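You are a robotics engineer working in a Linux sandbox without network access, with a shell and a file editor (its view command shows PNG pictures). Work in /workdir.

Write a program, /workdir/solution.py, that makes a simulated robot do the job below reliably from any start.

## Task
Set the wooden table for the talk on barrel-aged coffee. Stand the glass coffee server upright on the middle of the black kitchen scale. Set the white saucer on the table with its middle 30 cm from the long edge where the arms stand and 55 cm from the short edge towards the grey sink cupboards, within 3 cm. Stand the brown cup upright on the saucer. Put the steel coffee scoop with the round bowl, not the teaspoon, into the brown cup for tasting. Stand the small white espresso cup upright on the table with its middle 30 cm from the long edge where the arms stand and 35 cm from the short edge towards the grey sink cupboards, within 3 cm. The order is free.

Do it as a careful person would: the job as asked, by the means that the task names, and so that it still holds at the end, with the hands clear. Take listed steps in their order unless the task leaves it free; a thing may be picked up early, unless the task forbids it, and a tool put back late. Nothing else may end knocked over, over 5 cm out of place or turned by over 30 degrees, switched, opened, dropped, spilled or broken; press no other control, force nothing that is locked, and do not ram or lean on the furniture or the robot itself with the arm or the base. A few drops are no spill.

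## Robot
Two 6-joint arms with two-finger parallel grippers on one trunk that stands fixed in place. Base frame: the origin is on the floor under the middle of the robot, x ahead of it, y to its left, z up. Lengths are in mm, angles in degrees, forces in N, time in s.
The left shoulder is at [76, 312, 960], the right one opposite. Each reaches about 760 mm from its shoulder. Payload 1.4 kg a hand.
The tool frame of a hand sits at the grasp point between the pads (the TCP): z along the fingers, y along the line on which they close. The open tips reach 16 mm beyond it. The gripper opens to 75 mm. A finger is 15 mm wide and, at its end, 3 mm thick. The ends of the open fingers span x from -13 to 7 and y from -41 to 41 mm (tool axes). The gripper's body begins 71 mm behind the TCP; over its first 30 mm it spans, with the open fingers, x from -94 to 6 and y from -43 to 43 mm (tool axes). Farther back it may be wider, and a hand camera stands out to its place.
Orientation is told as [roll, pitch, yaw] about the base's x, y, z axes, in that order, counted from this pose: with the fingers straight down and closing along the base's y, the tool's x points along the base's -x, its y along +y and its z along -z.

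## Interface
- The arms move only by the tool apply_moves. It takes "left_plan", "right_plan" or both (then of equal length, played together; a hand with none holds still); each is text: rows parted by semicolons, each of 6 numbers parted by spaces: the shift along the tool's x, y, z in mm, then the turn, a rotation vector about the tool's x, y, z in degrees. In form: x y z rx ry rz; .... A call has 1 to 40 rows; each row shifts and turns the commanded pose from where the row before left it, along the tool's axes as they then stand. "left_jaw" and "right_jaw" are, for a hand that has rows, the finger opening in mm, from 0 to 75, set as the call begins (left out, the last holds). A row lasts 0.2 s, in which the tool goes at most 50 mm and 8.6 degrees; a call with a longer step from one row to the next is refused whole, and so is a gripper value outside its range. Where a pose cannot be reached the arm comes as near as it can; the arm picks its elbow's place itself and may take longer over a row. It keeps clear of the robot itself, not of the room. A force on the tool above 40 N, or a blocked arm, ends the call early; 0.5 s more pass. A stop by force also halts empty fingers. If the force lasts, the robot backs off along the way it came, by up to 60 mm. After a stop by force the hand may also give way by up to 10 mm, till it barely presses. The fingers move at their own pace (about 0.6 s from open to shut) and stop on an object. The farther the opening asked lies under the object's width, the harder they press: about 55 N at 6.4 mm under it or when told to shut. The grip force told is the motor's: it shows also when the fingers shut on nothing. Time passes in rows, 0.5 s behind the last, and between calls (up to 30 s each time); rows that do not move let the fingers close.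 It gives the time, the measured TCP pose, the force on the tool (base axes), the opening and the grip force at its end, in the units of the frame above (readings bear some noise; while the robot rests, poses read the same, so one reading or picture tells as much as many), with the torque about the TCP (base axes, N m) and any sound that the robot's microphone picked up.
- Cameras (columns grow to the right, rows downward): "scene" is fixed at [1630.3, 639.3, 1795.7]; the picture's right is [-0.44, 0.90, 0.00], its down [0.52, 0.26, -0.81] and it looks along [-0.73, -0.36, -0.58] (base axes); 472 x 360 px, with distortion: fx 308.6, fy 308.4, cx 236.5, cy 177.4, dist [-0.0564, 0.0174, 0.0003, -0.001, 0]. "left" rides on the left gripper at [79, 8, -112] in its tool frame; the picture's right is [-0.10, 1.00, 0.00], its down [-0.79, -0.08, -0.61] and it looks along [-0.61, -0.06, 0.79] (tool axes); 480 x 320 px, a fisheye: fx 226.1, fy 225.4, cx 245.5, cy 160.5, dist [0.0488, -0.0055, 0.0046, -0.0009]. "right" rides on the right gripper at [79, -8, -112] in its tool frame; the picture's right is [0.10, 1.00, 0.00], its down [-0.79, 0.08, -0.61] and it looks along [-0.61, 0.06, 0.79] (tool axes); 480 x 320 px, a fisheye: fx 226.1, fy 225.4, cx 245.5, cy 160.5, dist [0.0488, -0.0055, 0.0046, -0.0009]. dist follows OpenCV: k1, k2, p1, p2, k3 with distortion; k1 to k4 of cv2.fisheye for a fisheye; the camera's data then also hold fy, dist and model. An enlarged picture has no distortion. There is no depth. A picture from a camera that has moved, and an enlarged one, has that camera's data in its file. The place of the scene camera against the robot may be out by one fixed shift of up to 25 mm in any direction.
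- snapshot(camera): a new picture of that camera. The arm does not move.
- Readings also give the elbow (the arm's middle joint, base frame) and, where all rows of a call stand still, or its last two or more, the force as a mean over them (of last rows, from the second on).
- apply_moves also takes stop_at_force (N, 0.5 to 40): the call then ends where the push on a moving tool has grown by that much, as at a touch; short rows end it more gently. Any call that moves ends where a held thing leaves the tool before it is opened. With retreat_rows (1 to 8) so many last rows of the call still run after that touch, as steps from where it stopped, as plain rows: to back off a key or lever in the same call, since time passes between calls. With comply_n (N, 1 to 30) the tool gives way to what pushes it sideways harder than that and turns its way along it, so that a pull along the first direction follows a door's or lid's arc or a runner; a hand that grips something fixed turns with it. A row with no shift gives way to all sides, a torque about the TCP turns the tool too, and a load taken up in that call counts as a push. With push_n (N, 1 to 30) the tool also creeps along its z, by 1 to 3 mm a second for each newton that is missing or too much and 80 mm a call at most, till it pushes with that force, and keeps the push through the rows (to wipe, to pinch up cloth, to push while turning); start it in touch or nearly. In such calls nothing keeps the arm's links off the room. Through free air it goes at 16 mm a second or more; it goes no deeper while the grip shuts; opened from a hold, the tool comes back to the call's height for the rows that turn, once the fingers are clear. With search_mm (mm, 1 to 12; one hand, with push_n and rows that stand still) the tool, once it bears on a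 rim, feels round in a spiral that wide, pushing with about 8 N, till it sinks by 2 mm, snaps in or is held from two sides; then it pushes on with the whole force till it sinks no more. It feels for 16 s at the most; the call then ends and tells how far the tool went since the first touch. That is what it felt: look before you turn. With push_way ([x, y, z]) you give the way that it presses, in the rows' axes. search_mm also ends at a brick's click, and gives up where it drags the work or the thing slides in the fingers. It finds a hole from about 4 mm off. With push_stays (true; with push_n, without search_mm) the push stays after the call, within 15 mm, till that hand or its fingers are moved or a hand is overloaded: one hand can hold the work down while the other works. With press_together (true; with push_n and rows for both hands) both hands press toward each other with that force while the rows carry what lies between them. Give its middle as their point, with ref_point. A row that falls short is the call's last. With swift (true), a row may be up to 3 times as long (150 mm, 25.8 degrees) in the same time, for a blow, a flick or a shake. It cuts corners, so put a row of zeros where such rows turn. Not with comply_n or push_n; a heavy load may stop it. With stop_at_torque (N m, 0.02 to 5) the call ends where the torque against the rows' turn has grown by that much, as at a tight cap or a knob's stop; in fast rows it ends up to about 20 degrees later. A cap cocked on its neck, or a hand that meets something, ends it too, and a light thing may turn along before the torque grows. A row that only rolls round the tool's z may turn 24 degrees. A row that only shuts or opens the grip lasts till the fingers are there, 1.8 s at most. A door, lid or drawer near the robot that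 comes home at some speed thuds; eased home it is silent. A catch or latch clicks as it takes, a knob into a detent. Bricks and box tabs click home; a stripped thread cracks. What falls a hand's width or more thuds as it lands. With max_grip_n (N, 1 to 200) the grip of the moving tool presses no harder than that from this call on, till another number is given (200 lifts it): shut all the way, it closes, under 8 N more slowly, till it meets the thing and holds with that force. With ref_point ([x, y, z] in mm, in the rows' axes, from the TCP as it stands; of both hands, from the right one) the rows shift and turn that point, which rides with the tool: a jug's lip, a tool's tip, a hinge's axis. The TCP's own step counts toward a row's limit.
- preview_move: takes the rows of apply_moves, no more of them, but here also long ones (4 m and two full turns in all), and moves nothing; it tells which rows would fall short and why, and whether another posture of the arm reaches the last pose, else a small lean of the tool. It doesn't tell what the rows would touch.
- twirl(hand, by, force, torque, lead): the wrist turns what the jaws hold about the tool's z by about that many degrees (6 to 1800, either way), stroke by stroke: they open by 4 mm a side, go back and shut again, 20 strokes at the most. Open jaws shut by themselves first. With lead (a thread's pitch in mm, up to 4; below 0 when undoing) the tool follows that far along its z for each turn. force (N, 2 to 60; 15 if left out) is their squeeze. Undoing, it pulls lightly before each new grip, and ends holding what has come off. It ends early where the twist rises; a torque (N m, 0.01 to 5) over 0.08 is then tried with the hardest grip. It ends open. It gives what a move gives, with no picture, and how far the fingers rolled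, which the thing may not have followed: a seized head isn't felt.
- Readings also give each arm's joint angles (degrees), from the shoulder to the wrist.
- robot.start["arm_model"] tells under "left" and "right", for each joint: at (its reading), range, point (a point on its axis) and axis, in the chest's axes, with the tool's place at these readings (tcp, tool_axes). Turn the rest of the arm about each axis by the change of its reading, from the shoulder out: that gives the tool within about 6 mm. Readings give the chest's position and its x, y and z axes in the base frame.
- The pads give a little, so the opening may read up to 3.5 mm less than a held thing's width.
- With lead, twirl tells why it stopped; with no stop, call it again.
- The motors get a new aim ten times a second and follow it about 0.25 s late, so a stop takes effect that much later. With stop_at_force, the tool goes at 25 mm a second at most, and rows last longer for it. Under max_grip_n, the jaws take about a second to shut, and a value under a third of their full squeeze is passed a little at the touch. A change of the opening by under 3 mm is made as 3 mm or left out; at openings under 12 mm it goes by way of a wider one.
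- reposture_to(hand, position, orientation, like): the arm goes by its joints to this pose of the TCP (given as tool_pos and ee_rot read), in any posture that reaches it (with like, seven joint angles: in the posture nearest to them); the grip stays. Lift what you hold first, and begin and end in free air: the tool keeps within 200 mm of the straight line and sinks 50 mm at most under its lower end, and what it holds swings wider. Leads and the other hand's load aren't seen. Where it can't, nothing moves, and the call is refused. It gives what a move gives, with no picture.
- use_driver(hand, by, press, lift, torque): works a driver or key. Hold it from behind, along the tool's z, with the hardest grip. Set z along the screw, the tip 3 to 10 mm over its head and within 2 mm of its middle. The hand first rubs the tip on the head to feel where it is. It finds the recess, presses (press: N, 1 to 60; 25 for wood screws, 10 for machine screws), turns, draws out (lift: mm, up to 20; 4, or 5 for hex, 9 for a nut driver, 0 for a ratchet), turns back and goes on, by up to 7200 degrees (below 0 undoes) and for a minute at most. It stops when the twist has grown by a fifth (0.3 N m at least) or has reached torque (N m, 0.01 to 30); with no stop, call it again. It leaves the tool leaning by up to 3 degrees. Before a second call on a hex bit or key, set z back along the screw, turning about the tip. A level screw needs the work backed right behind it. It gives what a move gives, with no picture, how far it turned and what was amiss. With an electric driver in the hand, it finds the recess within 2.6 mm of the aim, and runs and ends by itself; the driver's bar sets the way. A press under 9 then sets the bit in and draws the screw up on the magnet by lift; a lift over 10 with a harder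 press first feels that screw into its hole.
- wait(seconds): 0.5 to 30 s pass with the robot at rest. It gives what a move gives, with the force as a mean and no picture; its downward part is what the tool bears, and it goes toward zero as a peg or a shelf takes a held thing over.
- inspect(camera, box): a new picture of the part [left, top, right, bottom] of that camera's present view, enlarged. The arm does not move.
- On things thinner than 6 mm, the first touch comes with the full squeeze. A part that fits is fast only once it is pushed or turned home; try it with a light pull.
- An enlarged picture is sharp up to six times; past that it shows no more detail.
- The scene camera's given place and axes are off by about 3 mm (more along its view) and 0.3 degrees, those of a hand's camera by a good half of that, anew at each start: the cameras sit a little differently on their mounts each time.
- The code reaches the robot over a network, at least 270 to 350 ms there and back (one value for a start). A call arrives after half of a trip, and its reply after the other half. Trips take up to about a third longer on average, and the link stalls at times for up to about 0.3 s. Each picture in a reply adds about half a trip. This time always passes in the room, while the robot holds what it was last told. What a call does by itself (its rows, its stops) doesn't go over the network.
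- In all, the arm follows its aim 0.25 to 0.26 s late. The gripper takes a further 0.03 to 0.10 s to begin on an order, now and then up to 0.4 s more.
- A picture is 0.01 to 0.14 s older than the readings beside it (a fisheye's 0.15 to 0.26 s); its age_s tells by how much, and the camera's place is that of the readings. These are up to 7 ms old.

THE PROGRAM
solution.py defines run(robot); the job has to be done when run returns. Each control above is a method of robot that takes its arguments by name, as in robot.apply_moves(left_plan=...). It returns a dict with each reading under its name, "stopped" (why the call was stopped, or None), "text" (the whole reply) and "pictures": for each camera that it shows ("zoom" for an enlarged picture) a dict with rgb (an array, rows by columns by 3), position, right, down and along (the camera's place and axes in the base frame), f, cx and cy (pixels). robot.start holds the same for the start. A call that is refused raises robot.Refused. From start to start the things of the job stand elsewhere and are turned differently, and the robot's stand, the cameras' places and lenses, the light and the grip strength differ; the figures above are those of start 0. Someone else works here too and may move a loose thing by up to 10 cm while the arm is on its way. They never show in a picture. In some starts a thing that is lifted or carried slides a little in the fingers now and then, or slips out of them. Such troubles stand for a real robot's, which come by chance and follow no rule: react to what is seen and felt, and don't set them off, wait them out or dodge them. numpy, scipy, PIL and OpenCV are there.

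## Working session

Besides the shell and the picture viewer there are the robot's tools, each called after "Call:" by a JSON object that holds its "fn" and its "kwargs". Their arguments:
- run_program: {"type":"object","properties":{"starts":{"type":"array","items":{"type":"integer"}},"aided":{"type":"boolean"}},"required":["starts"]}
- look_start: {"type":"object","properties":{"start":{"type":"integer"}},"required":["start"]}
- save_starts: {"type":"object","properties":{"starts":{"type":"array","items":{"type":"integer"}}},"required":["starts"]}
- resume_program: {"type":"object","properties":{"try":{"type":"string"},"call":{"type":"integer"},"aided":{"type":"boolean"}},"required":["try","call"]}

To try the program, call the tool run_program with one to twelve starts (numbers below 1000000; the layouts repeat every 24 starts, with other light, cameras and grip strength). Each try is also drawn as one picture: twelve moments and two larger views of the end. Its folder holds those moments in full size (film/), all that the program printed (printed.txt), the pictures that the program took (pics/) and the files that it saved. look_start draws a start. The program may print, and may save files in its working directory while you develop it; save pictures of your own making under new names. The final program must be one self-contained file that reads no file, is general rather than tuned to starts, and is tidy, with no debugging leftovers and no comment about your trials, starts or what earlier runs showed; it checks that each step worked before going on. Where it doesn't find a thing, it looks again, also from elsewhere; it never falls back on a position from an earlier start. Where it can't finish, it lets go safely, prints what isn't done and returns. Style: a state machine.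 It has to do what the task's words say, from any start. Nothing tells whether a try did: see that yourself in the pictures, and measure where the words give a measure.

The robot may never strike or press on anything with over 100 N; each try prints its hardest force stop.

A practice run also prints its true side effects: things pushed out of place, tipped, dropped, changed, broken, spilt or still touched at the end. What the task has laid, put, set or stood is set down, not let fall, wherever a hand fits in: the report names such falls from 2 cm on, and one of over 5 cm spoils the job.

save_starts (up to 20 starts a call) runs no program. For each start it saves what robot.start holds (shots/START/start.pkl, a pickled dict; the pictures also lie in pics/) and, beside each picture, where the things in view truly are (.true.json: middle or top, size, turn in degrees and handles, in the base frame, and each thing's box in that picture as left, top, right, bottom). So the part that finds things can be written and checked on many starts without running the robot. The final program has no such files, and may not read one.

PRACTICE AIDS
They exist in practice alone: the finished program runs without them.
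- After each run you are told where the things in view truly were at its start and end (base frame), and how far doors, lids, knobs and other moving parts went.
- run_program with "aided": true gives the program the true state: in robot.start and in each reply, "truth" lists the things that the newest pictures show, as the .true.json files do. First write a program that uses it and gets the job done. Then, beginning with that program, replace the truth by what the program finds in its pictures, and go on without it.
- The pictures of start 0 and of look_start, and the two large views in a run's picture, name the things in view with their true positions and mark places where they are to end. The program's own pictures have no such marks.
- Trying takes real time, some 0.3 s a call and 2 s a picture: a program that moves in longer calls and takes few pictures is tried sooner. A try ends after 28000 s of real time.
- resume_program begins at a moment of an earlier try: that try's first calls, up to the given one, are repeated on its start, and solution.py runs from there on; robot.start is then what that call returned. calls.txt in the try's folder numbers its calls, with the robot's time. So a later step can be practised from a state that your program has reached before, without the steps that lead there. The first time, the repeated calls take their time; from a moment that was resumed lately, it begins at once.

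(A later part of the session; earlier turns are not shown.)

```bash
cd /workdir && cat src/60_job.py
```

```text
# ---------------------------------------------------------------- the job

SAUCER_SPOT = (300.0, 550.0)
ESPRESSO_SPOT = (300.0, 350.0)
HELD_GAP = (0.5, 17.0)
SINK, CREEP = 4.0, 4.0
MOST_TRIES, MOST_TROUBLES, MOST_LOOKS = 9, 25, 14

PARKED = np.array([75.0, -30.0, 30.0, 50.0, 0.0, 0.0])
ALOFT = np.array([0.0, -8.0, -4.0, 78.0, 0.0, 0.0])
LOOKOUTS = np.array([(-10.0, -8.0, -4.0, 78.0, 0.0, 0.0), (-25.0, 10.0, -22.0, 84.0, 35.0, 90.0),
                     (-40.0, 25.0, -40.0, 84.0, 20.0, 40.0), (-5.0, 20.0, -35.0, 84.0, -30.0, -100.0)])


def mirrored(arm, joints):
    """A posture that is given for the left arm, for this arm."""
    return joints * [arm.side, 1.0, 1.0, 1.0, arm.side, arm.side]


def aloft(joints):
    """The high posture that is swung the same way as these joints."""
    return np.r_[joints[0], ALOFT[1:]]


def standing_at(point):
    """Upright poses at a point, turned every way, and their costs."""
    goals = shift(*point) @ turn("z", np.arange(0.0, 360.0, 7.5))
    return goals, np.zeros(len(goals))


def leaning_in(cup):
    """Poses of the scoop with its bowl low in the cup and its handle over the rim, and their costs."""
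    around, roll = grid(np.arange(135.0, 226.0, 7.5), np.arange(-75.0, 76.0, 15.0))
    pitch = 32.0 - 14.0 * np.cos(np.radians(roll))
    bowl = shift(*cup.pose[:3, 3]) @ turn("z", around) @ shift(-10.0, 0.0, 33.0)
    return bowl @ turn("y", -pitch) @ turn("x", roll) @ turn("y", -9.4) @ shift(z=-12.0), (roll / 75.0) ** 2


class State(Enum):
    """Each state is run by the method of Job that has its value for a name."""
    UNFOLD = "unfold"
    LOOK_AROUND = "look_around"
    SURVEY = "survey"
    CHOOSE = "choose"
    APPROACH = "approach"
    GRASP = "grasp"
    LIFT = "lift"
    WATCH = "watch"
    CARRY = "carry"
    TURN_BACK = "turn_back"
    SET_DOWN = "set_down"
    ADJUST = "adjust"
    LET_GO = "let_go"
    BACK_OFF = "back_off"
    PARK = "park"
    RECOVER = "recover"
    REPORT = "report"
    DONE = "done"


class Job:
    """The state machine; each state's method returns the next state."""

    def __init__(self, robot):
        self.rig = Rig(robot)
        self.scene = Scene(self.rig)
        self.scale, self.saucer, self.cup, self.server, self.espresso, self.scoop = self.scene.things
        self.transfer = None
        self.hand_views = []
        self.looks = 0
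        self.dead_ends = 0
        self.troubles = 0

    def run(self):
        state = State.UNFOLD
        while state is not State.DONE:
            try:
                state = getattr(self, state.value)()
            except (Interrupted, self.rig.robot.Refused) as trouble:
                print(f"{state.value}: {trouble}")
                self.troubles += 1
                state = State.RECOVER if self.troubles < 2 * MOST_TROUBLES else State.REPORT

    # ------------------------------------------------ what is left to do

    def goal_point(self, thing):
        if thing.belongs_on:
            return thing.belongs_on.seat_point
        return np.r_[self.rig.table.point(*(SAUCER_SPOT if thing is self.saucer else ESPRESSO_SPOT)), 0.0]

    def in_place(self, thing):
        """Whether the thing is where it belongs; after several tries, or under a load, a little less exactly."""
        if thing.pose is None or thing.rests_on is not thing.belongs_on:
            return False
        if thing.rests_on and thing.rests_on.pose is None:
            return False
        if thing is self.scoop:
            return True
        settled = thing.tries > 3 or any(other.rests_on is thing for other in self.scene.things)
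        return norm(thing.place - self.goal_point(thing)[:2]) < (12.0 if thing is self.cup else 15.0) * (1.6 if settled else 1.0)

    def open_tasks(self):
        return [thing for thing in self.scene.things if thing.grips and not self.in_place(thing)]

    def has_a_base(self, thing):
        """Whether all that belongs under the thing is in its place."""
        base = thing.belongs_on
        if base is self.scale:
            return base.pose is not None
        return base is None or self.in_place(base) and self.has_a_base(base)

    # ------------------------------------------------ planning

    def goals_for(self, thing, others):
        """The thing's goal poses that are clear of the others, and their costs."""
        base = thing.belongs_on
        goals, costs = leaning_in(base) if thing is self.scoop else standing_at(self.goal_point(thing))
        beside = [other for other in others
                  if other.rests_on is not thing and (base is None or other not in (base, base.rests_on))]
        costs = costs + shortfall(clearance(carry_balls(goals, thing_balls(thing)), beside), 10.0, 40.0)
        if thing is self.scoop:
            costs = costs + 2.0 * (footprint_room(thing, run_up(goals), beside) < 15.0).mean(0)
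        return goals[np.isfinite(costs)], costs[np.isfinite(costs)]

    def plan(self, planner, thing, *without):
        others = self.scene.known(thing, *without)
        return planner(self.rig.arms, self.rig.table, thing, *self.goals_for(thing, others), others, thing.belongs_on)

    def plan_clearing(self, thing, blocker):
        """Move the blocker aside, if that opens a way for the thing."""
        without = [other for other in self.scene.things if other is blocker or blocker in stack_under(other)]
        then = self.plan(best_transfer, thing, *without) or self.plan(best_relay, thing, *without)
        if then is None:
            return None
        others = self.scene.known(blocker)
        spots = free_spots(self.rig.table, blocker, others, swept_balls(then))
        first = best_transfer(self.rig.arms, self.rig.table, blocker, *spots, others)
        return first and replace(first, cost=first.cost + then.cost + 3.0 * self.in_place(blocker))

    def next_transfer(self, things):
        """The best move for one of these things: straight to its goal, by way of a stop, or clearing its way."""
        blockers = [thing for thing in self.scene.known(self.scale) if thing.tries < MOST_TRIES]
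        stages = ((self.plan(best_transfer, thing) for thing in things),
                  (self.plan(best_relay, thing) for thing in things),
                  (self.plan_clearing(thing, other) for thing in things for other in blockers
                   if other not in (thing, thing.belongs_on)))
        for stage in stages:
            transfers = [transfer for transfer in stage if transfer]
            if transfers:
                return min(transfers, key=lambda transfer: transfer.cost + transfer.thing.tries)
        return None

    # ------------------------------------------------ moving and checking

    def travel(self, arm, posture, opening):
        """Take an empty hand to a posture, by way of a high one."""
        high = aloft(posture if abs(posture[0]) < abs(arm.aim[0]) else arm.aim)
        legs = [route(arm, start, end, opening, self.scene.known()) for start, end in ((arm.aim, high), (high, posture))]
        self.rig.move(arm, np.vstack(legs), jaw=opening, bias=np.zeros(6), load=NO_LOAD)

    def before_the_hand(self):
        """The thing's exact pose, if possible as the hand sees it; None if it has left its place."""
        thing = self.transfer.thing
        pose = self.scene.sight(thing, [self.rig.close_up(thing.place, 160.0)])
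        if pose is None or norm(pose[:2, 3] - thing.place) < STAYED:
            closer, score = polish(thing, thing.pose, [self.rig.look(self.transfer.arm)], reach=3.0, rise=2.0)
            if score > CLEARLY_SEEN:
                return closer
            if pose is not None and (pose is not thing.pose or score > FAINTLY_SEEN):
                return pose
        print(f"the {thing.name} is not before the hand")
        return None

    def check_hold(self):
        """Make sure that the thing is still in the fingers, and note where it is now."""
        thing, arm = self.transfer.thing, self.transfer.arm
        if not HELD_GAP[0] < arm.gap < HELD_GAP[1]:
            raise Interrupted(f"the {thing.name} is not in the fingers")
        self.scene.put(thing, arm.pose() @ np.linalg.inv(self.transfer.hold))
        thing.rests_on = None

    def has_slipped(self):
        """Whether the thing has shifted in the fingers, or the server hangs too low to pass onto the scale."""
        transfer, thing, arm = self.transfer, self.transfer.thing, self.transfer.arm
        if transfer.slides or norm(thing.place - transfer.goal[:2, 3]) < 45.0:
            return False
        if abs(arm.gap - transfer.gap) > 0.9:
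            return True
        if thing is not self.server or transfer.goal[2, 3] < 3.0:
            return False
        pose, score = polish(thing, thing.pose, [self.rig.look(arm)], 4.0, rise=5.0, lean=4.0)
        lowest = carry_balls(np.array([thing.pose, pose]), thing_balls(thing))[..., 2].min(-1)
        return score < BARELY_SEEN or lowest[0] - lowest[1] > thing.lift - 4.0

    # ------------------------------------------------ the states

    def unfold(self):
        """Raise both hands, park them beside the table, and measure the table."""
        for arm in self.rig.arms:
            pose = arm.pose()
            self.rig.glide(arm, shift(z=max(0.0, 125.0 - pose[2, 3])) @ pose, 44.0, most_lean=25.0)
            self.rig.move(arm, [raised(arm.aim, 20.0), mirrored(arm, PARKED)])
        self.rig.find_table()
        return State.LOOK_AROUND

    def look_around(self):
        """Look down on the table with each hand, which also finds the arms' true poses."""
        self.hand_views = []
        for arm in self.rig.arms:
            views = []
            for lookout in LOOKOUTS + [12.0 * np.sin(2.0 * self.looks), 0.0, 0.0, 0.0, 0.0, 0.0]:
                self.rig.move(arm, [mirrored(arm, lookout)], jaw=75.0)
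                views.append(self.rig.look(arm))
                self.rig.calibrate(arm, views[-1])
            self.hand_views += [self.rig.hand_picture(arm, view.shot) for view in views if arm.sightings]
            self.rig.move(arm, [aloft(mirrored(arm, ALOFT + 20.0)), mirrored(arm, PARKED)])
        self.looks += 1
        return State.SURVEY

    def survey(self):
        """With the hands parked, find where everything stands now; where that is a surprise, look again."""
        hand_views, self.hand_views = self.hand_views, []
        as_expected = self.scene.survey(hand_views)
        return State.CHOOSE if as_expected or hand_views or self.looks >= MOST_LOOKS else State.LOOK_AROUND

    def choose(self):
        """Pick the next move; the scoop comes last, so that its cup is not disturbed afterwards."""
        if not self.open_tasks() or self.troubles >= MOST_TROUBLES:
            return State.REPORT
        ready = [thing for thing in self.open_tasks()
                 if thing.pose is not None and thing.tries < MOST_TRIES and self.has_a_base(thing)]
        self.transfer = (self.next_transfer([thing for thing in ready if thing is not self.scoop])
                         or self.next_transfer([thing for thing in ready if thing is self.scoop]))
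        if self.transfer is None:
            self.dead_ends += 1
            return State.LOOK_AROUND if self.dead_ends < 3 else State.REPORT
        self.transfer.thing.tries += 1
        return State.APPROACH

    def approach(self):
        """Bring the open hand before the thing, making sure on the way that nothing has moved."""
        transfer, thing, arm = self.transfer, self.transfer.thing, self.transfer.arm
        entry = arm.solve_near(thing.pose @ transfer.entry)
        self.travel(arm, hovering(entry), thing.grips.opening)
        if self.scene.notice_moves(thing.place):
            return State.PARK
        self.rig.move(arm, [entry], step=25.0)
        self.rig.settle(arm, 2)
        return State.GRASP

    def grasp(self):
        """Put the fingers around the thing where the hand sees it, look once more, and shut them."""
        transfer, thing, arm = self.transfer, self.transfer.thing, self.transfer.arm
        pose = self.before_the_hand()
        if pose is None:
            return State.BACK_OFF
        if thing is self.server:
            self.rig.glide(arm, pose @ transfer.entry, 12.0)
            self.rig.settle(arm, 1)
        self.rig.glide(arm, pose @ transfer.hold, 12.0)
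        self.rig.settle(arm, 2)
        if self.before_the_hand() is None:
            return State.LET_GO
        self.rig.jaws(arm, 0.0)
        self.check_hold()
        transfer.gap = arm.gap
        return State.LIFT

    def lift(self):
        transfer, arm = self.transfer, self.transfer.arm
        if not transfer.slides:
            self.rig.move(arm, [arm.aim], load=transfer.load)
            self.rig.glide(arm, transfer.way[0] @ transfer.hold, 8.0)
            self.rig.settle(arm, 1)
        return State.WATCH

    def watch(self):
        """Between two stretches: is the thing held as it was, and does all else stand where it stood?"""
        transfer, thing = self.transfer, self.transfer.thing
        self.check_hold()
        if not transfer.returning:
            if self.has_slipped():
                print(f"the {thing.name} has slipped in the fingers")
                return State.TURN_BACK
            if self.scene.notice_moves(thing.place, thing):
                return State.TURN_BACK
        arrived = transfer.passed == len(transfer.way) - 1
        if not transfer.slides:
            self.rig.settle(transfer.arm, 2 if arrived else 1)
        return State.SET_DOWN if arrived else State.CARRY

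    def carry(self):
        transfer, arm = self.transfer, self.transfer.arm
        end = transfer.stretch_end()
        self.rig.move(arm, arm.solve_near(transfer.way[transfer.passed + 1:end + 1] @ transfer.hold), step=12.0)
        transfer.passed = end
        return State.WATCH

    def turn_back(self):
        self.transfer = way_back(self.transfer, self.scene.known(self.transfer.thing))
        return State.LIFT

    def set_down(self):
        """Lower the thing until it stands, aiming a little short: the soft arm creeps outwards as it is relieved."""
        transfer, thing, arm = self.transfer, self.transfer.thing, self.transfer.arm
        transfer.lowering = True
        short = CREEP * (thing.upright and not transfer.slides) * ring(-1.0, 0.0, arm.aim[:1])[0]
        self.rig.glide(arm, shift(*short) @ shift(z=-SINK) @ transfer.goal @ transfer.hold, 6.0)
        self.rig.move(arm, [arm.aim], step=6.0, load=NO_LOAD)
        self.scene.put(thing, transfer.goal)
        return State.LET_GO if transfer.returning or thing in (self.server, self.scoop) else State.ADJUST

    def adjust(self):
        """If the thing is seen to stand beside its goal, raise it and set it down again, aiming better."""
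        transfer, thing, arm = self.transfer, self.transfer.thing, self.transfer.arm
        for _ in range(2):
            pose, score = polish(thing, thing.pose, self.scene.views_of(thing, [self.rig.close_up(thing.place)]), 8.0)
            miss = thing.place - pose[:2, 3]
            if score < CLEARLY_SEEN or norm(miss) < 7.0:
                break
            tool, up, across = arm.pose(arm.aim), shift(z=SINK + thing.lift), shift(*0.7 * miss)
            self.rig.move(arm, [arm.aim], load=transfer.load)
            self.rig.glide(arm, up @ tool, 8.0)
            self.rig.glide(arm, across @ up @ tool, 8.0)
            self.rig.settle(arm, 1)
            self.rig.glide(arm, across @ tool, 6.0)
            self.rig.move(arm, [arm.aim], step=6.0, load=NO_LOAD)
        return State.LET_GO

    def let_go(self):
        """Open the fingers, go to the height at which the thing stands free, and back out the way they came in."""
        transfer, arm = self.transfer, self.transfer.arm
        transfer.gap = None
        self.rig.jaws(arm, transfer.thing.grips.opening)
        tool = arm.pose(arm.aim)
        if transfer.lowering:
            tool[2, 3] = (transfer.goal @ transfer.hold)[2, 3]
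        self.rig.glide(arm, tool, 6.0)
        self.rig.glide(arm, tool @ np.linalg.inv(transfer.hold) @ transfer.entry, 10.0)
        return State.BACK_OFF

    def back_off(self):
        arm = self.transfer.arm
        self.rig.move(arm, [hovering(arm.aim)], step=25.0, bias=np.zeros(6), load=NO_LOAD)
        return State.PARK

    def park(self):
        """Take the hands out of the way; after a transfer that did not go as planned, look around."""
        transfer, self.transfer = self.transfer, None
        for arm in self.rig.arms:
            if abs(arm.aim - mirrored(arm, PARKED)).max() > 1.0:
                self.travel(arm, mirrored(arm, PARKED), max(arm.gap, 26.0))
        as_planned = transfer is not None and transfer.lowering and not transfer.returning
        return State.SURVEY if as_planned or self.looks >= MOST_LOOKS else State.LOOK_AROUND

    def recover(self):
        """After a stop or a failed check: put down what is still held, and get the hand clear."""
        transfer = self.transfer
        if transfer is None:
            return State.UNFOLD if self.rig.table is None else State.PARK
        thing, arm = transfer.thing, transfer.arm
        thing.grips.costs[transfer.grip] += 0.5
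        if transfer.gap is None or transfer.lowering:
            return State.LET_GO
        pose = arm.pose() @ np.linalg.inv(transfer.hold)
        below = shift(*pose[:2, 3]) @ turn("z", heading(pose[:, 0]))
        if not HELD_GAP[0] < arm.gap < HELD_GAP[1]:
            self.scene.put(thing, below)
            return State.LET_GO
        if thing.upright and norm(difference(below, transfer.goal)[:2]) < 20.0:
            return State.SET_DOWN
        if not transfer.returning:
            return State.TURN_BACK
        transfer.goal = below if thing.upright else shift(z=-pose[2, 3]) @ pose
        return State.SET_DOWN

    def report(self):
        for thing in self.open_tasks():
            print(f"not done: the {thing.name} " + ("was not found" if thing.pose is None else "is not in its place"))
        return State.DONE


def run(robot):
    Job(robot).run()
```

```bash
cd /workdir && cat src/30_things.py src/25_grips.py
```

```text
# ---------------------------------------------------------------- the things and how they look

AROUND = np.arange(0.0, 360.0, 15.0)
NEAR_SIDE = np.arange(-90.0, 91.0, 15.0)
FAR_SIDE = NEAR_SIDE + 180.0


@dataclass
class Contrast:
    """Pairs of points; at the first of a pair the channel is higher, by about the given size."""
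    channel: str
    size: float
    high: np.ndarray
    low: np.ndarray
    weight: float = 1.0


def rim(channel, size, radius, height, angles=AROUND, gaps=(1.3, 3.5), weight=1.0):
    """A round edge, seen from +x and above, with the higher values inside it (outside, for negative gaps)."""
    facing = np.cos(np.radians(angles))[:, None]
    inward = ring(-1.0, 0.0, angles) * (1.0 - 0.3 * abs(facing)) + [0.0, 0.0, 0.7] * facing
    high, low = (np.vstack([ring(radius, height, angles) + sign * gap * inward for gap in gaps]) for sign in (1, -1))
    return Contrast(channel, size, high, low, weight)


def flank(channel, size, corners, weight=1.0):
    """The side of a round body, through (radius, height) corners, with the higher values inside."""
    high, low = (np.vstack([curve(corners, 5) + [sign * gap, 0.0, 0.0] for gap in (1.5, 3.5)]) for sign in (-1, 1))
    return Contrast(channel, size, high, low, weight)


def curve(corners, count):
    """Evenly spread points on a line through (x, z) corners in a thing's plane of symmetry."""
    corners = np.array(corners, float)
    length = np.r_[0.0, np.cumsum(norm(np.diff(corners, axis=0)))]
    x, z = (np.interp(np.linspace(0, length[-1], count), length, values) for values in corners.T)
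    return np.stack([x, 0 * x, z], -1)


def oblong(half_x, half_y, height, gap):
    """Points along the straight sides of a rectangle that is grown by gap."""
    t = np.linspace(-0.8, 0.8, 7)
    sides = [np.stack([x + 0 * t, y + 0 * t, height + 0 * t], -1) for sign in (-1, 1)
             for x, y in ((sign * (half_x + gap), t * half_y), (t * half_x, sign * (half_y + gap)))]
    return np.vstack(sides)


@dataclass(eq=False)
class Thing:
    """A thing's shape in its own frame (origin under its axis, handle along x) and where it is.

    body: contrasts that look alike from all sides, given with x towards the camera.
    flanks: contrasts at its outline on either side.
    faces: contrasts that turn with the thing.
    handle: middle line of the handle, with its channel, its contrast and how far beside it to compare.
    discs: (radius, height) of slices through the body.
    blocks: upright boxes (x, half length, half width, corner radius, top) that enclose it.
    seat: (x, radius, height) of the round patch on which another thing can stand.
    seated: the body and flanks that it shows from above on the thing it belongs on, if they differ.
    aslant: contrasts by which alone it is known when it does not lie level.
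    lift, highest: how high it is carried over whatever it passes, and over the table at most.
    """
    name: str
    body: list
    discs: list
    blocks: list
    flanks: list = field(default_factory=list)
    faces: list = field(default_factory=list)
    handle: tuple = None
    seat: tuple = None
    seated: dict = field(default_factory=dict)
    aslant: list = None
    grips: Grips = None
    weight: float = 0.0
    lift: float = 18.0
    highest: float = 85.0
    upright: bool = True
    pose: np.ndarray = None
    rests_on: "Thing" = None
    belongs_on: "Thing" = None
    tries: int = 0

    @property
    def place(self):
        return self.pose[:2, 3]

    @property
    def seat_point(self):
        return (self.pose @ [self.seat[0], 0.0, self.seat[2], 1.0])[:3]


def make_things():
    saucer = Thing(
        "saucer",
        body=[rim("white", 0.6, 74.5, 18.5, weight=3.0),
              Contrast("white", 0.6, ring(58.0, 14.0, AROUND), ring(100.0, 0.0, AROUND))],
        discs=[(32.0, 1.0), (54.0, 10.0), (75.0, 19.0)],
        blocks=[(0.0, 0.0, 0.0, 75.0, 20.0)],
        seat=(0.0, 45.0, 6.0), grips=rim_grips(), weight=2.0)
    cup = Thing(
        "brown cup",
        body=[rim("white", 0.6, 49.5, 58.0, weight=3.0),
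              rim("light", 0.15, 45.0, 58.5, gaps=(-2.2,)),
              Contrast("dark", 0.6, ring(46.5, 42.0, NEAR_SIDE / 2), ring(44.0, 50.0, 180.0 + NEAR_SIDE / 2))],
        flanks=[flank("dark", 0.5, [(38.0, 15.0), (45.5, 32.0)], weight=0.5)],
        discs=[(24.0, 1.0), (36.0, 14.0), (45.0, 32.0), (48.0, 45.0), (49.5, 59.0)],
        blocks=[(0.0, 0.0, 0.0, 50.0, 59.0), (58.0, 12.0, 0.0, 6.0, 52.0)],
        handle=(curve([(53, 48), (63, 48), (71, 40), (71, 30), (64, 21), (50, 18)], 12), "dark", 0.4, 7.5),
        grips=wall_grips(47.5, 59.0, 8.0, 22.0), weight=2.5)
    espresso = Thing(
        "espresso cup",
        body=[rim("white", 0.5, 36.5, 43.0, weight=3.0),
              rim("light", 0.15, 32.2, 43.5, gaps=(-2.2,)),
              Contrast("plain", 0.4, ring(24.0, 43.5, AROUND), ring(70.0, 10.0, AROUND))],
        flanks=[flank("white", 0.4, [(29.5, 12.0), (34.0, 24.0)], weight=0.5)],
        discs=[(20.0, 1.0), (28.0, 10.0), (34.0, 24.0), (36.5, 44.0)],
        blocks=[(0.0, 0.0, 0.0, 37.0, 44.0), (44.0, 8.0, 0.0, 5.0, 39.0)],
        handle=(curve([(40, 36), (48, 35), (53, 29), (53, 21), (48, 14), (38, 11)], 12), "white", 0.25, 6.0),
        grips=wall_grips(34.7, 44.0, 12.0, 19.0), weight=1.2, lift=14.0)
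    server = Thing(
        "server",
        body=[rim("dark", 0.6, 56.0, 6.0, NEAR_SIDE * 0.6),
              rim("dark", 0.6, 43.0, 110.0, FAR_SIDE, weight=0.7),
              rim("dark", 0.5, 42.5, 110.5, NEAR_SIDE * 0.8, gaps=(-1.3, -3.0)),
              rim("dark", 0.5, 22.0, 124.5),
              Contrast("dark", 1.0, ring(43.0, 98.0, NEAR_SIDE), ring(90.0, 0.0, NEAR_SIDE))],
        flanks=[flank("dark", 0.6, [(44.8, 89.0), (43.8, 107.0)], weight=0.6),
                flank("dark", 0.6, [(58.0, 15.0), (56.5, 24.0), (54.0, 33.0)], weight=0.6)],
        discs=[(52.0, 2.0), (62.0, 15.0), (54.0, 42.0), (47.0, 65.0), (43.0, 88.0), (44.0, 117.0)],
        blocks=[(0.0, 0.0, 0.0, 62.0, 45.0), (0.0, 0.0, 0.0, 54.0, 85.0), (-4.0, 3.0, 0.0, 44.0, 120.0),
                (0.0, 0.0, 0.0, 22.0, 129.0), (64.0, 15.0, 0.0, 6.0, 114.0)],
        handle=(curve([(52, 112), (58, 110), (67, 102), (75, 89), (80, 74), (80, 60), (76.5, 48), (69, 40), (63, 41),
                       (48, 82)], 26), "dark", 0.5, 7.5),
        seated=dict(body=[rim("warm", 0.4, 59.5, 10.0, NEAR_SIDE * 0.9, gaps=(2.0, 4.0), weight=2.0),
                          rim("dark", 0.4, 22.0, 124.5, weight=0.7)],
                    flanks=[flank("warm", 0.4, [(60.5, 16.0), (57.0, 32.0), (52.0, 48.0)], weight=0.5)]),
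        grips=handle_grips(), weight=6.3, lift=23.0, highest=54.0)
    stem = curve([(58, 18), (118, 9), (133, 6.5)], 11)
    scoop = Thing(
        "scoop",
        body=[rim("plain", 0.4, 19.7, 24.0, weight=2.0),
              Contrast("plain", 0.4, ring(10.0, 24.0, AROUND), ring(42.0, 8.0, AROUND))],
        discs=[(18.0, 1.0), (20.0, 12.0), (20.0, 24.0)],
        blocks=[(0.0, 0.0, 0.0, 21.0, 25.0), (48.0, 26.0, 0.0, 5.0, 25.0), (98.0, 24.0, 0.0, 6.0, 19.0)],
        handle=(curve([(26, 23), (124, 8)], 16), "plain", 0.3, 6.5),
        aslant=[Contrast("plain", 0.25, stem[:9], stem[:9] + [0.0, beside, 0.0]) for beside in (-11.0, 11.0)]
        + [Contrast("plain", 0.25, stem[8:9], stem[10:], weight=0.4)],
        grips=stem_grips(), weight=0.4, highest=160.0, upright=False)
    display = np.array([[-88.0, y, 18.0] for y in (-26.0, -22.0, 22.0, 26.0)])
    scale = Thing(
        "scale",
        body=[Contrast("plain", 0.5, ring(78.0, 18.0, AROUND), ring(150.0, 0.0, AROUND))],
        faces=[Contrast("plain", 0.5, *[np.vstack([oblong(110.0, 85.0, 14.0, sign * gap) for gap in (3.0, 8.0)])
                                        for sign in (-1, 1)], weight=3.0),
               Contrast("light", 0.6, display, display + [26.0, 0.0, 0.0], weight=0.5)],
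        discs=[(85.0, 18.0)],
        blocks=[(0.0, 95.0, 70.0, 15.0, 19.0), (-86.0, 0.0, 55.0, 10.0, 23.0)],
        seat=(18.0, 90.0, 18.0))
    server.belongs_on, cup.belongs_on, scoop.belongs_on = scale, saucer, cup
    return scale, saucer, cup, server, espresso, scoop


def channel_at(picture, channel, points):
    """Values of a channel at (n, m, 3) points, and whether the picture shows them."""
    pixels = picture.project(points)
    return picture.sample(picture.channels[channel], pixels), picture.sample(picture.visible, pixels) > 0.99


def contrast_votes(marks, picture):
    """For (contrast, poses) pairs, the weighted agreement at each pose and the share that is in view."""
    agreement = seen = 0.0
    total = sum(contrast.weight for contrast, _ in marks)
    for contrast, poses in marks:
        high, high_seen = channel_at(picture, contrast.channel, apply(poses, contrast.high))
        low, low_seen = channel_at(picture, contrast.channel, apply(poses, contrast.low))
        both = high_seen & low_seen
        agreement = agreement + (np.tanh((high - low) / contrast.size) * both).mean(1) * contrast.weight / total
        seen = seen + both.mean(1) * contrast.weight / total
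    return agreement, seen


def camera_from(poses, picture):
    """Where the picture's camera lies in the frame of each pose."""
    return np.einsum("nij,ni->nj", poses[:, :3, :3], picture.pose[:3, 3] - poses[:, :3, 3])


def body_votes(thing, poses, picture):
    if poses[0, 2, 3] > 3.0 and picture.pose[2, 3] > 200.0:
        thing = replace(thing, **thing.seated)
    eye = camera_from(poses, picture)
    facing = poses @ turn("z", heading(eye))
    marks = [(contrast, facing) for contrast in thing.body]
    for contrast in thing.flanks:
        grazing = np.degrees(np.arccos(np.minimum(contrast.high[:, 0].mean() / norm(eye[:, :2]), 0.9)))
        marks += [(contrast, facing @ turn("z", sign * grazing)) for sign in (-1, 1)]
    return contrast_votes(marks, picture)


def turn_votes(thing, poses, picture):
    """Like body_votes, for the parts that tell how the thing is turned."""
    if thing.handle is None:
        return contrast_votes([(contrast, poses) for contrast in thing.faces], picture)
    line, channel, size, beside = thing.handle
    eye = camera_from(poses, picture)[:, None]
    ray = line - eye
    across = np.cross(np.gradient(line, axis=0), ray)
    across *= beside / (norm(across)[..., None] + 1e-6)
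    middle, seen = channel_at(picture, channel, apply(poses, line))
    for radius, height in thing.discs:
        seen &= norm(eye[..., :2] + ray[..., :2] * (height - eye[..., 2:]) / ray[..., 2:]) > radius + 2.0
    sides = [channel_at(picture, channel, apply(poses, line + sign * across))[0] for sign in (-1, 1)]
    step = (middle - np.maximum(*sides) + middle - np.mean(sides, 0)) / 2
    return (np.tanh(step / size) * seen).mean(1), seen.mean(1)


def aslant_votes(thing, poses, picture):
    return contrast_votes([(contrast, poses) for contrast in thing.aslant], picture)


def tally(votes, thing, poses, pictures):
    """Agreement and share in view, summed over pictures; sharper pictures count for more."""
    agreement = seen = 0.0
    for picture in pictures:
        sharpness = np.minimum(1.0, 1.3 * picture.shot["f"] / picture.range_of(poses[:, :3, 3])) ** 2
        more_agreement, more_seen = votes(thing, poses, picture)
        agreement, seen = agreement + sharpness * more_agreement, seen + sharpness * more_seen
    return agreement, seen


def likeness(thing, poses, pictures, turned=True):
    """How well the pictures show the thing at each pose: about 0 for not at all, up to 1."""
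    if thing.aslant and abs(poses[:, 2, 0].mean()) > 0.03:
        agreement, seen = tally(aslant_votes, thing, poses, pictures)
        return (1.6 * agreement - 0.6 * seen) / np.maximum(seen, 0.5)
    agreement, seen = tally(body_votes, thing, poses, pictures)
    score = agreement / np.maximum(seen, 0.5)
    if turned and (thing.handle or thing.faces):
        agreement, seen = tally(turn_votes, thing, poses, pictures)
        score = score + 0.5 * (agreement - 0.3 * seen) / max(np.max(seen), 0.5)
    return score


def polish(thing, pose, pictures, reach=5.0, rise=0.0, lean=0.0):
    """The likeliest pose within about this reach of the given one, by ever narrower sampling; its likeness."""
    pictures = [picture for picture in pictures if picture.shows(pose[:3, 3], 150.0)] or pictures[:1]
    spread = np.array([reach, reach, rise, lean, lean, 5.0 * bool(thing.handle or thing.faces)]) + 1e-3
    draws = np.random.default_rng(1).standard_normal((160, 6))
    middle, shape = np.zeros(6), np.diag(spread)
    for _ in range(7):
        changes = middle + np.vstack([draws, -draws]) @ shape.T
        scores = likeness(thing, nudge(pose, changes), pictures)
        order = np.argsort(0.01 * ((changes / spread) ** 2).sum(1) - scores)[:20]
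        steps = changes[order] - middle
        middle, shape = changes[order].mean(0), np.linalg.cholesky(steps.T @ steps / 20 + np.diag((spread / 100) ** 2))
    return nudge(pose, middle), scores[order].mean()


def search(thing, pictures, places):
    """The best upright pose of the thing near one of the places (x, y, z), and its likeness."""
    poses = shift(*places.T)
    scores = likeness(thing, poses, pictures, turned=False)
    poses = poses[np.argsort(-scores)[:150 if thing.faces else 40]]
    if thing.handle or thing.faces:
        poses = (poses[:, None] @ turn("z", np.arange(0.0, 360.0, 4.0))).reshape(-1, 4, 4)
        poses = poses[np.argsort(-likeness(thing, poses, pictures))]
    return polish(thing, poses[0], pictures)


def search_aslant(scoop, near, pictures):
    """The likeliest pose of a scoop that fell near this pose: with its end on the table, or in its cup."""
    x, y, yaw = grid(np.arange(-60.0, 131.0, 8.0), np.arange(-80.0, 81.0, 5.0), np.arange(-50.0, 51.0, 5.0))
    ends = near @ shift(124.0 + x, y, 8.0) @ turn("z", yaw)
    ends = ends[np.argsort(-likeness(scoop, ends @ turn("y", 10.0) @ shift(-124.0, 0.0, -8.0), pictures))[:150]]
    propped = (ends[:, None] @ turn("y", np.arange(-9.0, 37.0, 3.0)) @ shift(-124.0, 0.0, -8.0)).reshape(-1, 4, 4)
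    yaw, y, pitch = grid(np.arange(0.0, 360.0, 3.0), [-10.0, 0.0, 10.0], np.arange(27.0, 49.0, 3.0))
    inside = shift(*scoop.belongs_on.pose[:3, 3]) @ turn("z", yaw) @ shift(0.0, y, 14.0) @ turn("y", -pitch)
    found = []
    for poses in (propped, inside):
        agreement, seen = tally(aslant_votes, scoop, poses, pictures)
        found.append(polish(scoop, poses[np.argmax(agreement - 0.4 * seen)], pictures, 4.0, rise=3.0, lean=2.0))
    return found


# ---------------------------------------------------------------- ways to hold the things

@dataclass
class Grips:
    """Ways to hold a thing: tool poses in its frame, at the hold and just before it, and their costs.

    The first `sliding` of them are too weak to lift it, and only slide it over the table.
    """
    holds: np.ndarray
    entries: np.ndarray
    costs: np.ndarray
    opening: float
    sliding: int = 0


def leaning(tilt, lowest=None):
    """Tool pose with the fingers tilted from the vertical towards +x, their lowest corner at a height."""
    angle = np.radians(tilt)
    height = 0.0 if lowest is None else lowest + 16.0 * np.cos(angle) + 7.0 * abs(np.sin(angle))
    return shift(z=height) @ turn("y", -np.asarray(tilt)) @ DOWN


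def wall_grips(radius, height, flare, depth):
    """A cup is pinched by its wall, away from the handle, with the fingers tilted along the wall."""
    around, way, tilt = grid(np.arange(60.0, 301.0, 15.0), [-90.0, 90.0], [0.0, 15.0, 30.0, 40.0, 48.0, 56.0])
    wall = turn("z", around) @ shift(radius, 0.0, height) @ turn("y", flare) @ turn("z", way)
    holds = wall @ shift(-9.0 * (1.0 - tilt / 50.0)) @ leaning(tilt, -depth)
    return Grips(holds, shift(z=depth + 18.0) @ holds, 0.2 * ((tilt - 30.0) / 26.0) ** 2, 34.0)


def rim_grips():
    """The saucer is pinched by its rim, one finger under it, with the fingers along its slope."""
    around, roll = grid(np.arange(0.0, 360.0, 7.5), [-90.0, 90.0])
    hold = leaning(62.0) @ turn("z", roll)
    return Grips(turn("z", around) @ shift(-62.0, 0.0, 23.0) @ hold,
                 turn("z", around) @ shift(-102.0, 0.0, 32.0) @ hold, 0.0 * roll, 27.0)


def handle_grips():
    """The server is lifted with one finger through its handle; a pinch across the handle can turn it."""
    tilt, roll, x, z = np.array([(55, 0, 62, 64), (40, 0, 68, 62), (0, 180, 76, 75), (-15, 180, 79, 78),
                                 (-26, 180, 81, 82), (-34, 180, 82, 90), (-41, 180, 79, 96)]).T
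    across = shift(x, 0.0, z) @ turn("z", 180.0) @ leaning(tilt) @ turn("z", roll) @ shift(z=-16.0)
    way, skew, slope = grid([-1.0, 1.0], [30.0, 22.0, 14.0, 5.0], [70.0, 67.0])
    tip = shift(np.minimum(14.0, 10.0 + 0.3 * skew), 0.0, -17.0) @ leaning(slope) @ shift(-7.0, 0.0, -16.0)
    through = shift(79.0, 0.0, 72.0) @ turn("y", -8.0) @ turn("z", way * (90.0 + skew)) @ tip
    holds = np.concatenate([across, through])
    costs = np.r_[1.0 + 0.0 * tilt, ((skew - 16.0) / 13.0) ** 2 + (70.0 - slope) / 6.0]
    return Grips(holds, holds @ shift(z=-48.0), costs, 26.0, sliding=len(across))


def stem_grips():
    """The scoop is held across its handle, near the end, with the fingers' backs clear of its bowl."""
    roll, way, tilt = grid([0.0, -15.0, 15.0], [0.0, 180.0], [-30.0, -15.0, 0.0, 15.0, 30.0, 45.0])
    roll, way, tilt = (values[(way == 0.0) | (tilt > -30.0)] for values in (roll, way, tilt))
    stem = shift(100.0, 0.0, 12.0) @ turn("x", roll) @ turn("z", way)
    holds = stem @ shift(-10.0 * np.sin(np.radians(tilt))) @ leaning(tilt, abs(roll) / 4.0 - 10.5)
    return Grips(holds, holds @ shift(z=-40.0), 0.1 * (tilt / 45.0) ** 2 + abs(roll) / 10.0, 32.0)
```

```bash
cd /workdir && cat src/50_plan.py
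```

```text
# ---------------------------------------------------------------- room to move

def hand_balls(gap):
    """Balls (x, y, z, radius) in the tool frame that fill the fingers, and those that fill the rest."""
    fingers = [(x, side * (gap / 2 + radius), z, radius)
               for z, radius, xs in ((14.0, 2.0, (-6.0, 5.0)), (-5.0, 4.5, (-25.0, 2.0)),
                                     (-28.0, 8.0, (-48.0, -24.0, -1.0)), (-56.0, 12.0, (-78.0, -42.0, -6.0)))
               for x in xs for side in (-1, 1)]
    rail = [(x, y, -86.0, 18.0) for x in (-78.0, -44.0, -10.0) for y in (-28.0, 28.0)]
    rest = [(-44.0, 0.0, -120.0, 36.0), (-44.0, 0.0, -166.0, 44.0),
            (10.0, 0.0, -120.0, 14.0), (45.0, 0.0, -120.0, 14.0), (84.0, 0.0, -118.0, 27.0)]
    return np.array(fingers), np.array(rail + rest)


UPPER_ARM_BALLS = np.array([(0.0, 0.0, z, 44.0) for z in np.linspace(0.0, UPPER_ARM, 6)])
FOREARM_BALLS = np.array([(x, 0.0, FOREARM_RISE, 40.0) for x in np.linspace(45.0, FOREARM, 5)])


def carry_balls(pose, balls):
    moved = apply(pose, balls[:, :3])
    return np.concatenate([moved, np.broadcast_to(balls[:, 3:], moved.shape[:-1] + (1,))], -1)


def thing_balls(thing):
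    points = [ring(radius, height, AROUND[::2]) for radius, height in thing.discs]
    points += [thing.handle[0][::3]] if thing.handle else []
    return np.pad(np.vstack(points), ((0, 0), (0, 1)), constant_values=2.0)


def block_offsets(thing, points):
    """For each of the thing's blocks, how far beside it and how far above it the points lie, given in its frame."""
    x, y, z = np.moveaxis(points.astype(np.float32), -1, 0)
    for middle, length, width, radius, top in thing.blocks:
        yield np.hypot((abs(x - middle) - length).clip(0.0), (abs(y) - width).clip(0.0)) - radius, z - top


def block_distance(thing, points):
    """Distance of points, given in the thing's frame, from its blocks; below zero inside."""
    return np.min([np.hypot(beside.clip(0.0), above.clip(0.0)) + np.maximum(beside, above).clip(None, 0.0)
                   for beside, above in block_offsets(thing, points)], 0)


def headroom(balls, things, margin):
    """For each set of balls, how high it passes over those things that come within the margin of it."""
    least, radius = np.full(balls.shape[:-2], 200.0), balls[..., 3] + margin
    for thing in things:
        for beside, above in block_offsets(thing, apply(np.linalg.inv(thing.pose), balls[..., :3])):
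            dip = np.sqrt((radius ** 2 - beside.clip(0.0) ** 2).clip(0.0)) - margin
            least = np.minimum(least, np.where(beside < radius, above - dip, 200.0).min(-1))
    return least


def clearance(balls, things):
    """For each set of balls, the least room between it and the things."""
    least = np.full(balls.shape[:-2], 200.0)
    for thing in things:
        distance = block_distance(thing, apply(np.linalg.inv(thing.pose), balls[..., :3]))
        least = np.minimum(least, (distance - balls[..., 3]).min(-1))
    return least


def arm_balls(arm, joints, gap):
    """The fingers' balls, and those of the rest of the hand and of the arm, at these joint readings."""
    shoulder, elbow, _, _, tool = arm.frames(joints)
    fingers, rest = (carry_balls(tool, balls) for balls in hand_balls(gap))
    return fingers, np.concatenate([rest, carry_balls(elbow, FOREARM_BALLS), carry_balls(shoulder, UPPER_ARM_BALLS)], -2)


def arm_outlines(arm):
    """Convex bodies, as (points, margin), that cover the arm where it stands."""
    parts = [(apply(arm.pose(), part), 3.0) for part in gripper_parts(arm.gap)]
    return parts + [(ball[None, :3], ball[3] + 3.0) for ball in arm_balls(arm, arm.joints, arm.gap)[1]]


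def arm_clearance(arm, joints, gap, things, touched=()):
    """Room between the arm and the things, the table and itself; the fingers may touch some things."""
    fingers, rest = arm_balls(arm, joints, gap)
    camera, upper_arm = rest[..., 10:11, :], rest[..., -len(UPPER_ARM_BALLS):, :]
    own = (norm(upper_arm[..., :3] - camera[..., :3]) - upper_arm[..., 3] - camera[..., 3]).min(-1)
    table = np.where((rest[..., :11, 2] - rest[..., :11, 3]).min(-1) < 0.0, 0.0, 200.0)
    return np.min([own, table, clearance(rest, things),
                   clearance(fingers, [thing for thing in things if thing not in touched])], 0)


def slack(joints):
    """Degrees that are left to the nearest joint limit or to a nearly stretched elbow."""
    left = np.minimum(joints - JOINT_LOW, JOINT_HIGH - joints).min(-1)
    return np.minimum(left + 1.0, 0.6 * (joints[..., 2] - JOINT_LOW[2] - 8.0))


def shortfall(value, least, ample):
    """A cost that is 0 at an ample value, 1 at the least one and infinite below."""
    return np.where(value < least, np.inf, ((ample - value).clip(0.0) / (ample - least)) ** 2)


def raised(joints, degrees):
    return joints - np.multiply.outer(degrees, [0.0, 1.0, 0.0, 0.0, 0.0, 0.0])


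def hovering(joints):
    """The posture from which the hand comes down to this one."""
    return raised(joints, 7.0)


def route(arm, start, end, gap, things):
    """Waypoints for an empty hand from one posture to another, clear of the things."""
    ways = [np.array([start, (2 * start + end) / 3, (start + 2 * end) / 3, end])]
    for first, last in itertools.product((0.0, 12.0, 24.0, 36.0), repeat=2):
        ways.append(np.array([start, raised(start, first), raised(end, last), end]))
    ways = np.array(ways)
    share = np.linspace(0.1, 0.9, 7)[:, None, None, None]
    samples = ways[:, :-1] * (1 - share) + ways[:, 1:] * share
    lowest = arm_balls(arm, samples, gap)[0][..., 2].min(-1)
    room = np.minimum(arm_clearance(arm, samples, gap, things), lowest)
    length = abs(np.diff(ways, axis=1)).max(-1).sum(-1)
    best = np.argmin((((60.0 - room).clip(0.0) / 30.0) ** 4).mean((0, 2)) + length / 200.0)
    return ways[best, 1:]


# ---------------------------------------------------------------- planning one thing's way

@dataclass
class Transfer:
    """One pick and place: who holds the thing how, where it goes by which poses, and how far it has got."""
    thing: Thing
    arm: Arm
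    grip: int
    start: np.ndarray
    goal: np.ndarray
    way: np.ndarray
    cost: float
    gap: float = None
    passed: int = 0
    returning: bool = False
    lowering: bool = False

    @property
    def hold(self):
        return self.thing.grips.holds[self.grip]

    @property
    def entry(self):
        return self.thing.grips.entries[self.grip]

    @property
    def slides(self):
        return self.grip < self.thing.grips.sliding

    @property
    def load(self):
        centre = np.linalg.inv(self.hold) @ [0.0, 0.0, 0.4 * self.thing.discs[-1][1], 1.0]
        return NO_LOAD if self.slides else self.thing.weight * centre

    def stretch_end(self):
        """Where on the way to stop next: a little further on, or where it has risen to pass over something."""
        ahead = self.way[self.passed:]
        length = np.cumsum(norm(np.diff((ahead @ self.hold)[:, :3, 3], axis=0)))
        risen = self.thing.upright & (ahead[1:, 2, 3] > max(ahead[0, 2, 3] + 3.0, ahead[:, 2, 3].max() - 5.0))
        return self.passed + 1 + int(np.argmax((length > 65.0) | (length >= length[-1]) | risen))


def hold_costs(arm, thing, poses, others, support=None):
    """Costs, by pose of the thing and by grip, of coming to it and holding it there."""
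    grips = thing.grips
    tools = poses[:, None] @ grips.holds
    held = arm.solve(tools)
    costs = shortfall(slack(held), 1.0, 14.0)
    costs[poses[:, 2, 3] > 3.0, :grips.sliding] = np.inf
    reached = np.nonzero(np.isfinite(costs))
    entered = arm.solve_near(poses[reached[0]] @ grips.entries[reached[1]])
    joints = np.stack([held[reached], entered, hovering(entered)])
    room = arm_clearance(arm, joints, grips.opening, others, [support]).min(0, initial=200.0)
    costs[reached] += shortfall(room, 8.0, 40.0) + shortfall(slack(entered), 0.0, 3.0)
    return costs


def run_up(goals):
    """Poses from which the scoop comes to its goals in the cup bowl first, starting outside the saucer."""
    back = ring(1.0, 0.0, np.ravel(heading(goals[..., :3, 0]))).reshape(goals.shape[:-2] + (3,))
    return shift(*np.moveaxis(np.multiply.outer(np.linspace(125.0, 0.0, 8), back), -1, 0)) @ goals


def footprint_room(thing, poses, others):
    """Room between the thing at these poses and the others, as seen from above."""
    return clearance(carry_balls(poses, thing_balls(thing)) * [1.0, 1.0, 0.0, 1.0], others)


def lines_between(arm, thing, hold, goal):
    """Straight and bowed lines of poses from where the thing is to the goal, and their costs."""
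    share = np.linspace(0.0, 1.0, 25)
    change = difference(thing.pose, goal)
    if thing.upright:
        line = nudge(thing.pose, share[:, None] * change)
    else:
        joints = arm.solve_near(np.array([thing.pose, goal]) @ hold)
        line = arm.pose(joints[0] + share[:, None] * (joints[1] - joints[0])) @ np.linalg.inv(hold)
    side, bow, peak = (np.r_[straight, values] for straight, values
                       in zip((0.0, 0.0, 0.5), grid([-1.0, 1.0], [40.0, 85.0, 140.0, 220.0], [0.25, 0.5, 0.75])))
    arch = np.sin(np.pi / 2 * np.minimum(share / peak[:, None], (1.0 - share) / (1.0 - peak[:, None])))
    aside = (side * bow)[:, None] * arch / (norm(change[:2]) + 20.0)
    return shift(-aside * change[1], aside * change[0]) @ line, bow / 400.0


def skimming(arm, thing, hold, ways, others, margin):
    """The ways with each pose just high enough to pass over the table and over what is within the margin."""
    body = carry_balls(ways, thing_balls(thing))
    balls = np.concatenate([body, *arm_balls(arm, arm.solve_near(ways @ hold), 10.0)], -2)
    rise = thing.lift - np.minimum(body[..., 2].min(-1), headroom(balls, others, margin))
    height = maximum_filter1d(ways[..., 2, 3] + rise, 3)
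    return shift(z=height - ways[..., 2, 3]) @ ways


def best_way(arm, thing, grip, goal, others, table):
    """The cheapest way on which this arm can carry the thing, and its cost; low ways are the cheap ones."""
    hold = thing.grips.holds[grip]
    ending = goal[None] if thing.upright or goal[2, 3] < 3.0 else run_up(goal)
    ways, costs = lines_between(arm, thing, hold, ending[0])
    if not thing.upright:
        costs = costs + 6.0 * (1.0 - footprint_room(thing, ways, others) / 25.0).clip(0.0, 1.0).mean(1)
    ways = np.concatenate([ways, np.tile(ending[1:], (len(ways), 1, 1, 1))], 1)
    if grip >= thing.grips.sliding:
        ways = np.concatenate([skimming(arm, thing, hold, ways, others, margin) for margin in (8.0, 18.0)])
        costs = np.tile(costs, 2)
    joints, body = arm.solve_near(ways @ hold), carry_balls(ways, thing_balls(thing))
    risk = shortfall(thing.highest - body[..., 2].min(-1), 0.0, thing.highest - thing.lift)
    costs = costs + 0.5 * shortfall(slack(joints).min(1), 0.0, 10.0) + 0.5 * risk.max(1) + 2.0 * risk.mean(1)
    usable = np.isfinite(costs) & (abs(np.diff(joints, axis=1)).max((1, 2)) < 30.0)
    usable &= table.margin(ways[..., :3, 3]).min(1) > min(25.0, table.margin(thing.place) - 10.0)
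    if not usable.any():
        return None, np.inf
    room = np.minimum(arm_clearance(arm, joints[usable], 10.0, others), clearance(body[usable], others))
    costs = costs[usable] + shortfall(room.min(1), 7.0, 20.0)
    return ways[usable][np.argmin(costs)], costs.min()


def way_back(transfer, others):
    """The transfer that leads back along the way it came, to the nearest spot where the thing can stand."""
    thing, arm = transfer.thing, transfer.arm
    way = transfer.way[transfer.passed::-1]
    spots = shift(z=-way[:, 2, 3]) @ way
    room = np.minimum(clearance(carry_balls(spots, thing_balls(thing)), others),
                      arm_clearance(arm, arm.solve_near(spots @ transfer.hold), thing.grips.opening, others))
    goal = transfer.start
    if thing.upright and room.max() > 7.0:
        stop = int(np.argmax(room > min(15.0, room.max() - 1.0)))
        way, goal = way[:stop + 1], spots[stop]
    if not transfer.slides:
        way = skimming(arm, thing, transfer.hold, way, others, 8.0)
    return replace(transfer, goal=goal, way=way, passed=0, returning=True)


def best_transfer(arms, table, thing, goals, goal_costs, around, support=None):
    """The best single pick and place of the thing to one of the goal poses, or None."""
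    others = [other for other in around if other.rests_on is not thing]
    if not len(goals) or any(other.upright and other.rests_on is thing for other in around):
        return None
    options = []
    for arm in arms:
        pick = hold_costs(arm, thing, thing.pose[None], around, thing.rests_on)[0] + thing.grips.costs
        if np.isfinite(pick).any():
            swing = abs(difference(thing.pose, goals)[:, 5]) if thing.upright else 0.0
            costs = hold_costs(arm, thing, goals, others, support) + pick + (goal_costs + swing / 400.0)[:, None]
            order = np.argsort(costs, axis=None)[:60]
            options += [(costs.flat[k], arm, *np.unravel_index(k, costs.shape)) for k in order if np.isfinite(costs.flat[k])]
    best = None
    for count, (cost, arm, goal, grip) in enumerate(sorted(options, key=lambda option: option[0])):
        if best is not None and (cost > best.cost or count > 25):
            break
        way, more = best_way(arm, thing, grip, goals[goal], others, table)
        if cost + more < (np.inf if best is None else best.cost):
            best = Transfer(thing, arm, grip, thing.pose, goals[goal], way, cost + more)
    return best


def free_spots(table, thing, others, kept_free=()):
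    """Poses on the bare table where the thing can wait, clear of the others and of the given balls."""
    yaws = np.arange(0.0, 360.0, 30.0) if thing.handle else [0.0]
    x, y, yaw = grid(np.arange(60.0, 360.0, 50.0), np.arange(100.0, TABLE_SIZE[1] - 99.0, 50.0), yaws)
    spots = shift(x + table.corner[0], y + table.corner[1]) @ turn("z", yaw)
    balls = carry_balls(spots, thing_balls(thing))
    room = np.minimum(clearance(balls, others), table.margin(balls).min(-1) + 10.0)
    if len(kept_free):
        inside = block_distance(thing, apply(np.linalg.inv(spots), kept_free[:, :3])) - kept_free[:, 3]
        room = np.minimum(room, inside.min(-1))
    costs = shortfall(room, 25.0, 60.0) + norm(spots[:, :2, 3] - thing.place) / 500.0
    keep = np.argsort(costs)[:min(np.isfinite(costs).sum(), 60000 // len(thing.grips.holds))]
    return spots[keep], costs[keep]


def best_relay(arms, table, thing, goals, goal_costs, others, support):
    """The best move to a spot from which new grips, or the other arm, lead on to the goal; or None."""
    spots, costs = free_spots(table, thing, others)
    if not len(spots) or not len(goals):
        return None
    holds = np.hstack([hold_costs(arm, thing, spots, others) + thing.grips.costs / 2 for arm in arms])
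    finish = np.hstack([hold_costs(arm, thing, goals, others, support) + thing.grips.costs / 2 for arm in arms])
    onward = (holds + (finish + goal_costs[:, None]).min(0)).min(1, initial=np.inf)
    onward = np.minimum(onward, (holds + (holds + (costs + onward)[:, None]).min(0, initial=np.inf)).min(1) + 3.0)
    useful = np.isfinite(onward)
    return best_transfer(arms, table, thing, spots[useful], (costs + 1.5 * onward)[useful], others)


def swept_balls(transfer):
    """Balls that fill the room which a transfer takes up."""
    arm, thing = transfer.arm, transfer.thing
    ends = np.array([thing.pose, transfer.goal])
    poses = np.concatenate([ends, transfer.way[::3]])
    joints = arm.solve_near(np.concatenate([poses @ transfer.hold, ends @ transfer.entry]))
    balls = np.concatenate([part.reshape(-1, 4) for part in (*arm_balls(arm, joints, thing.grips.opening),
                                                             carry_balls(poses, thing_balls(thing)))])
    return balls[balls[:, 2] - balls[:, 3] < 150.0]
```

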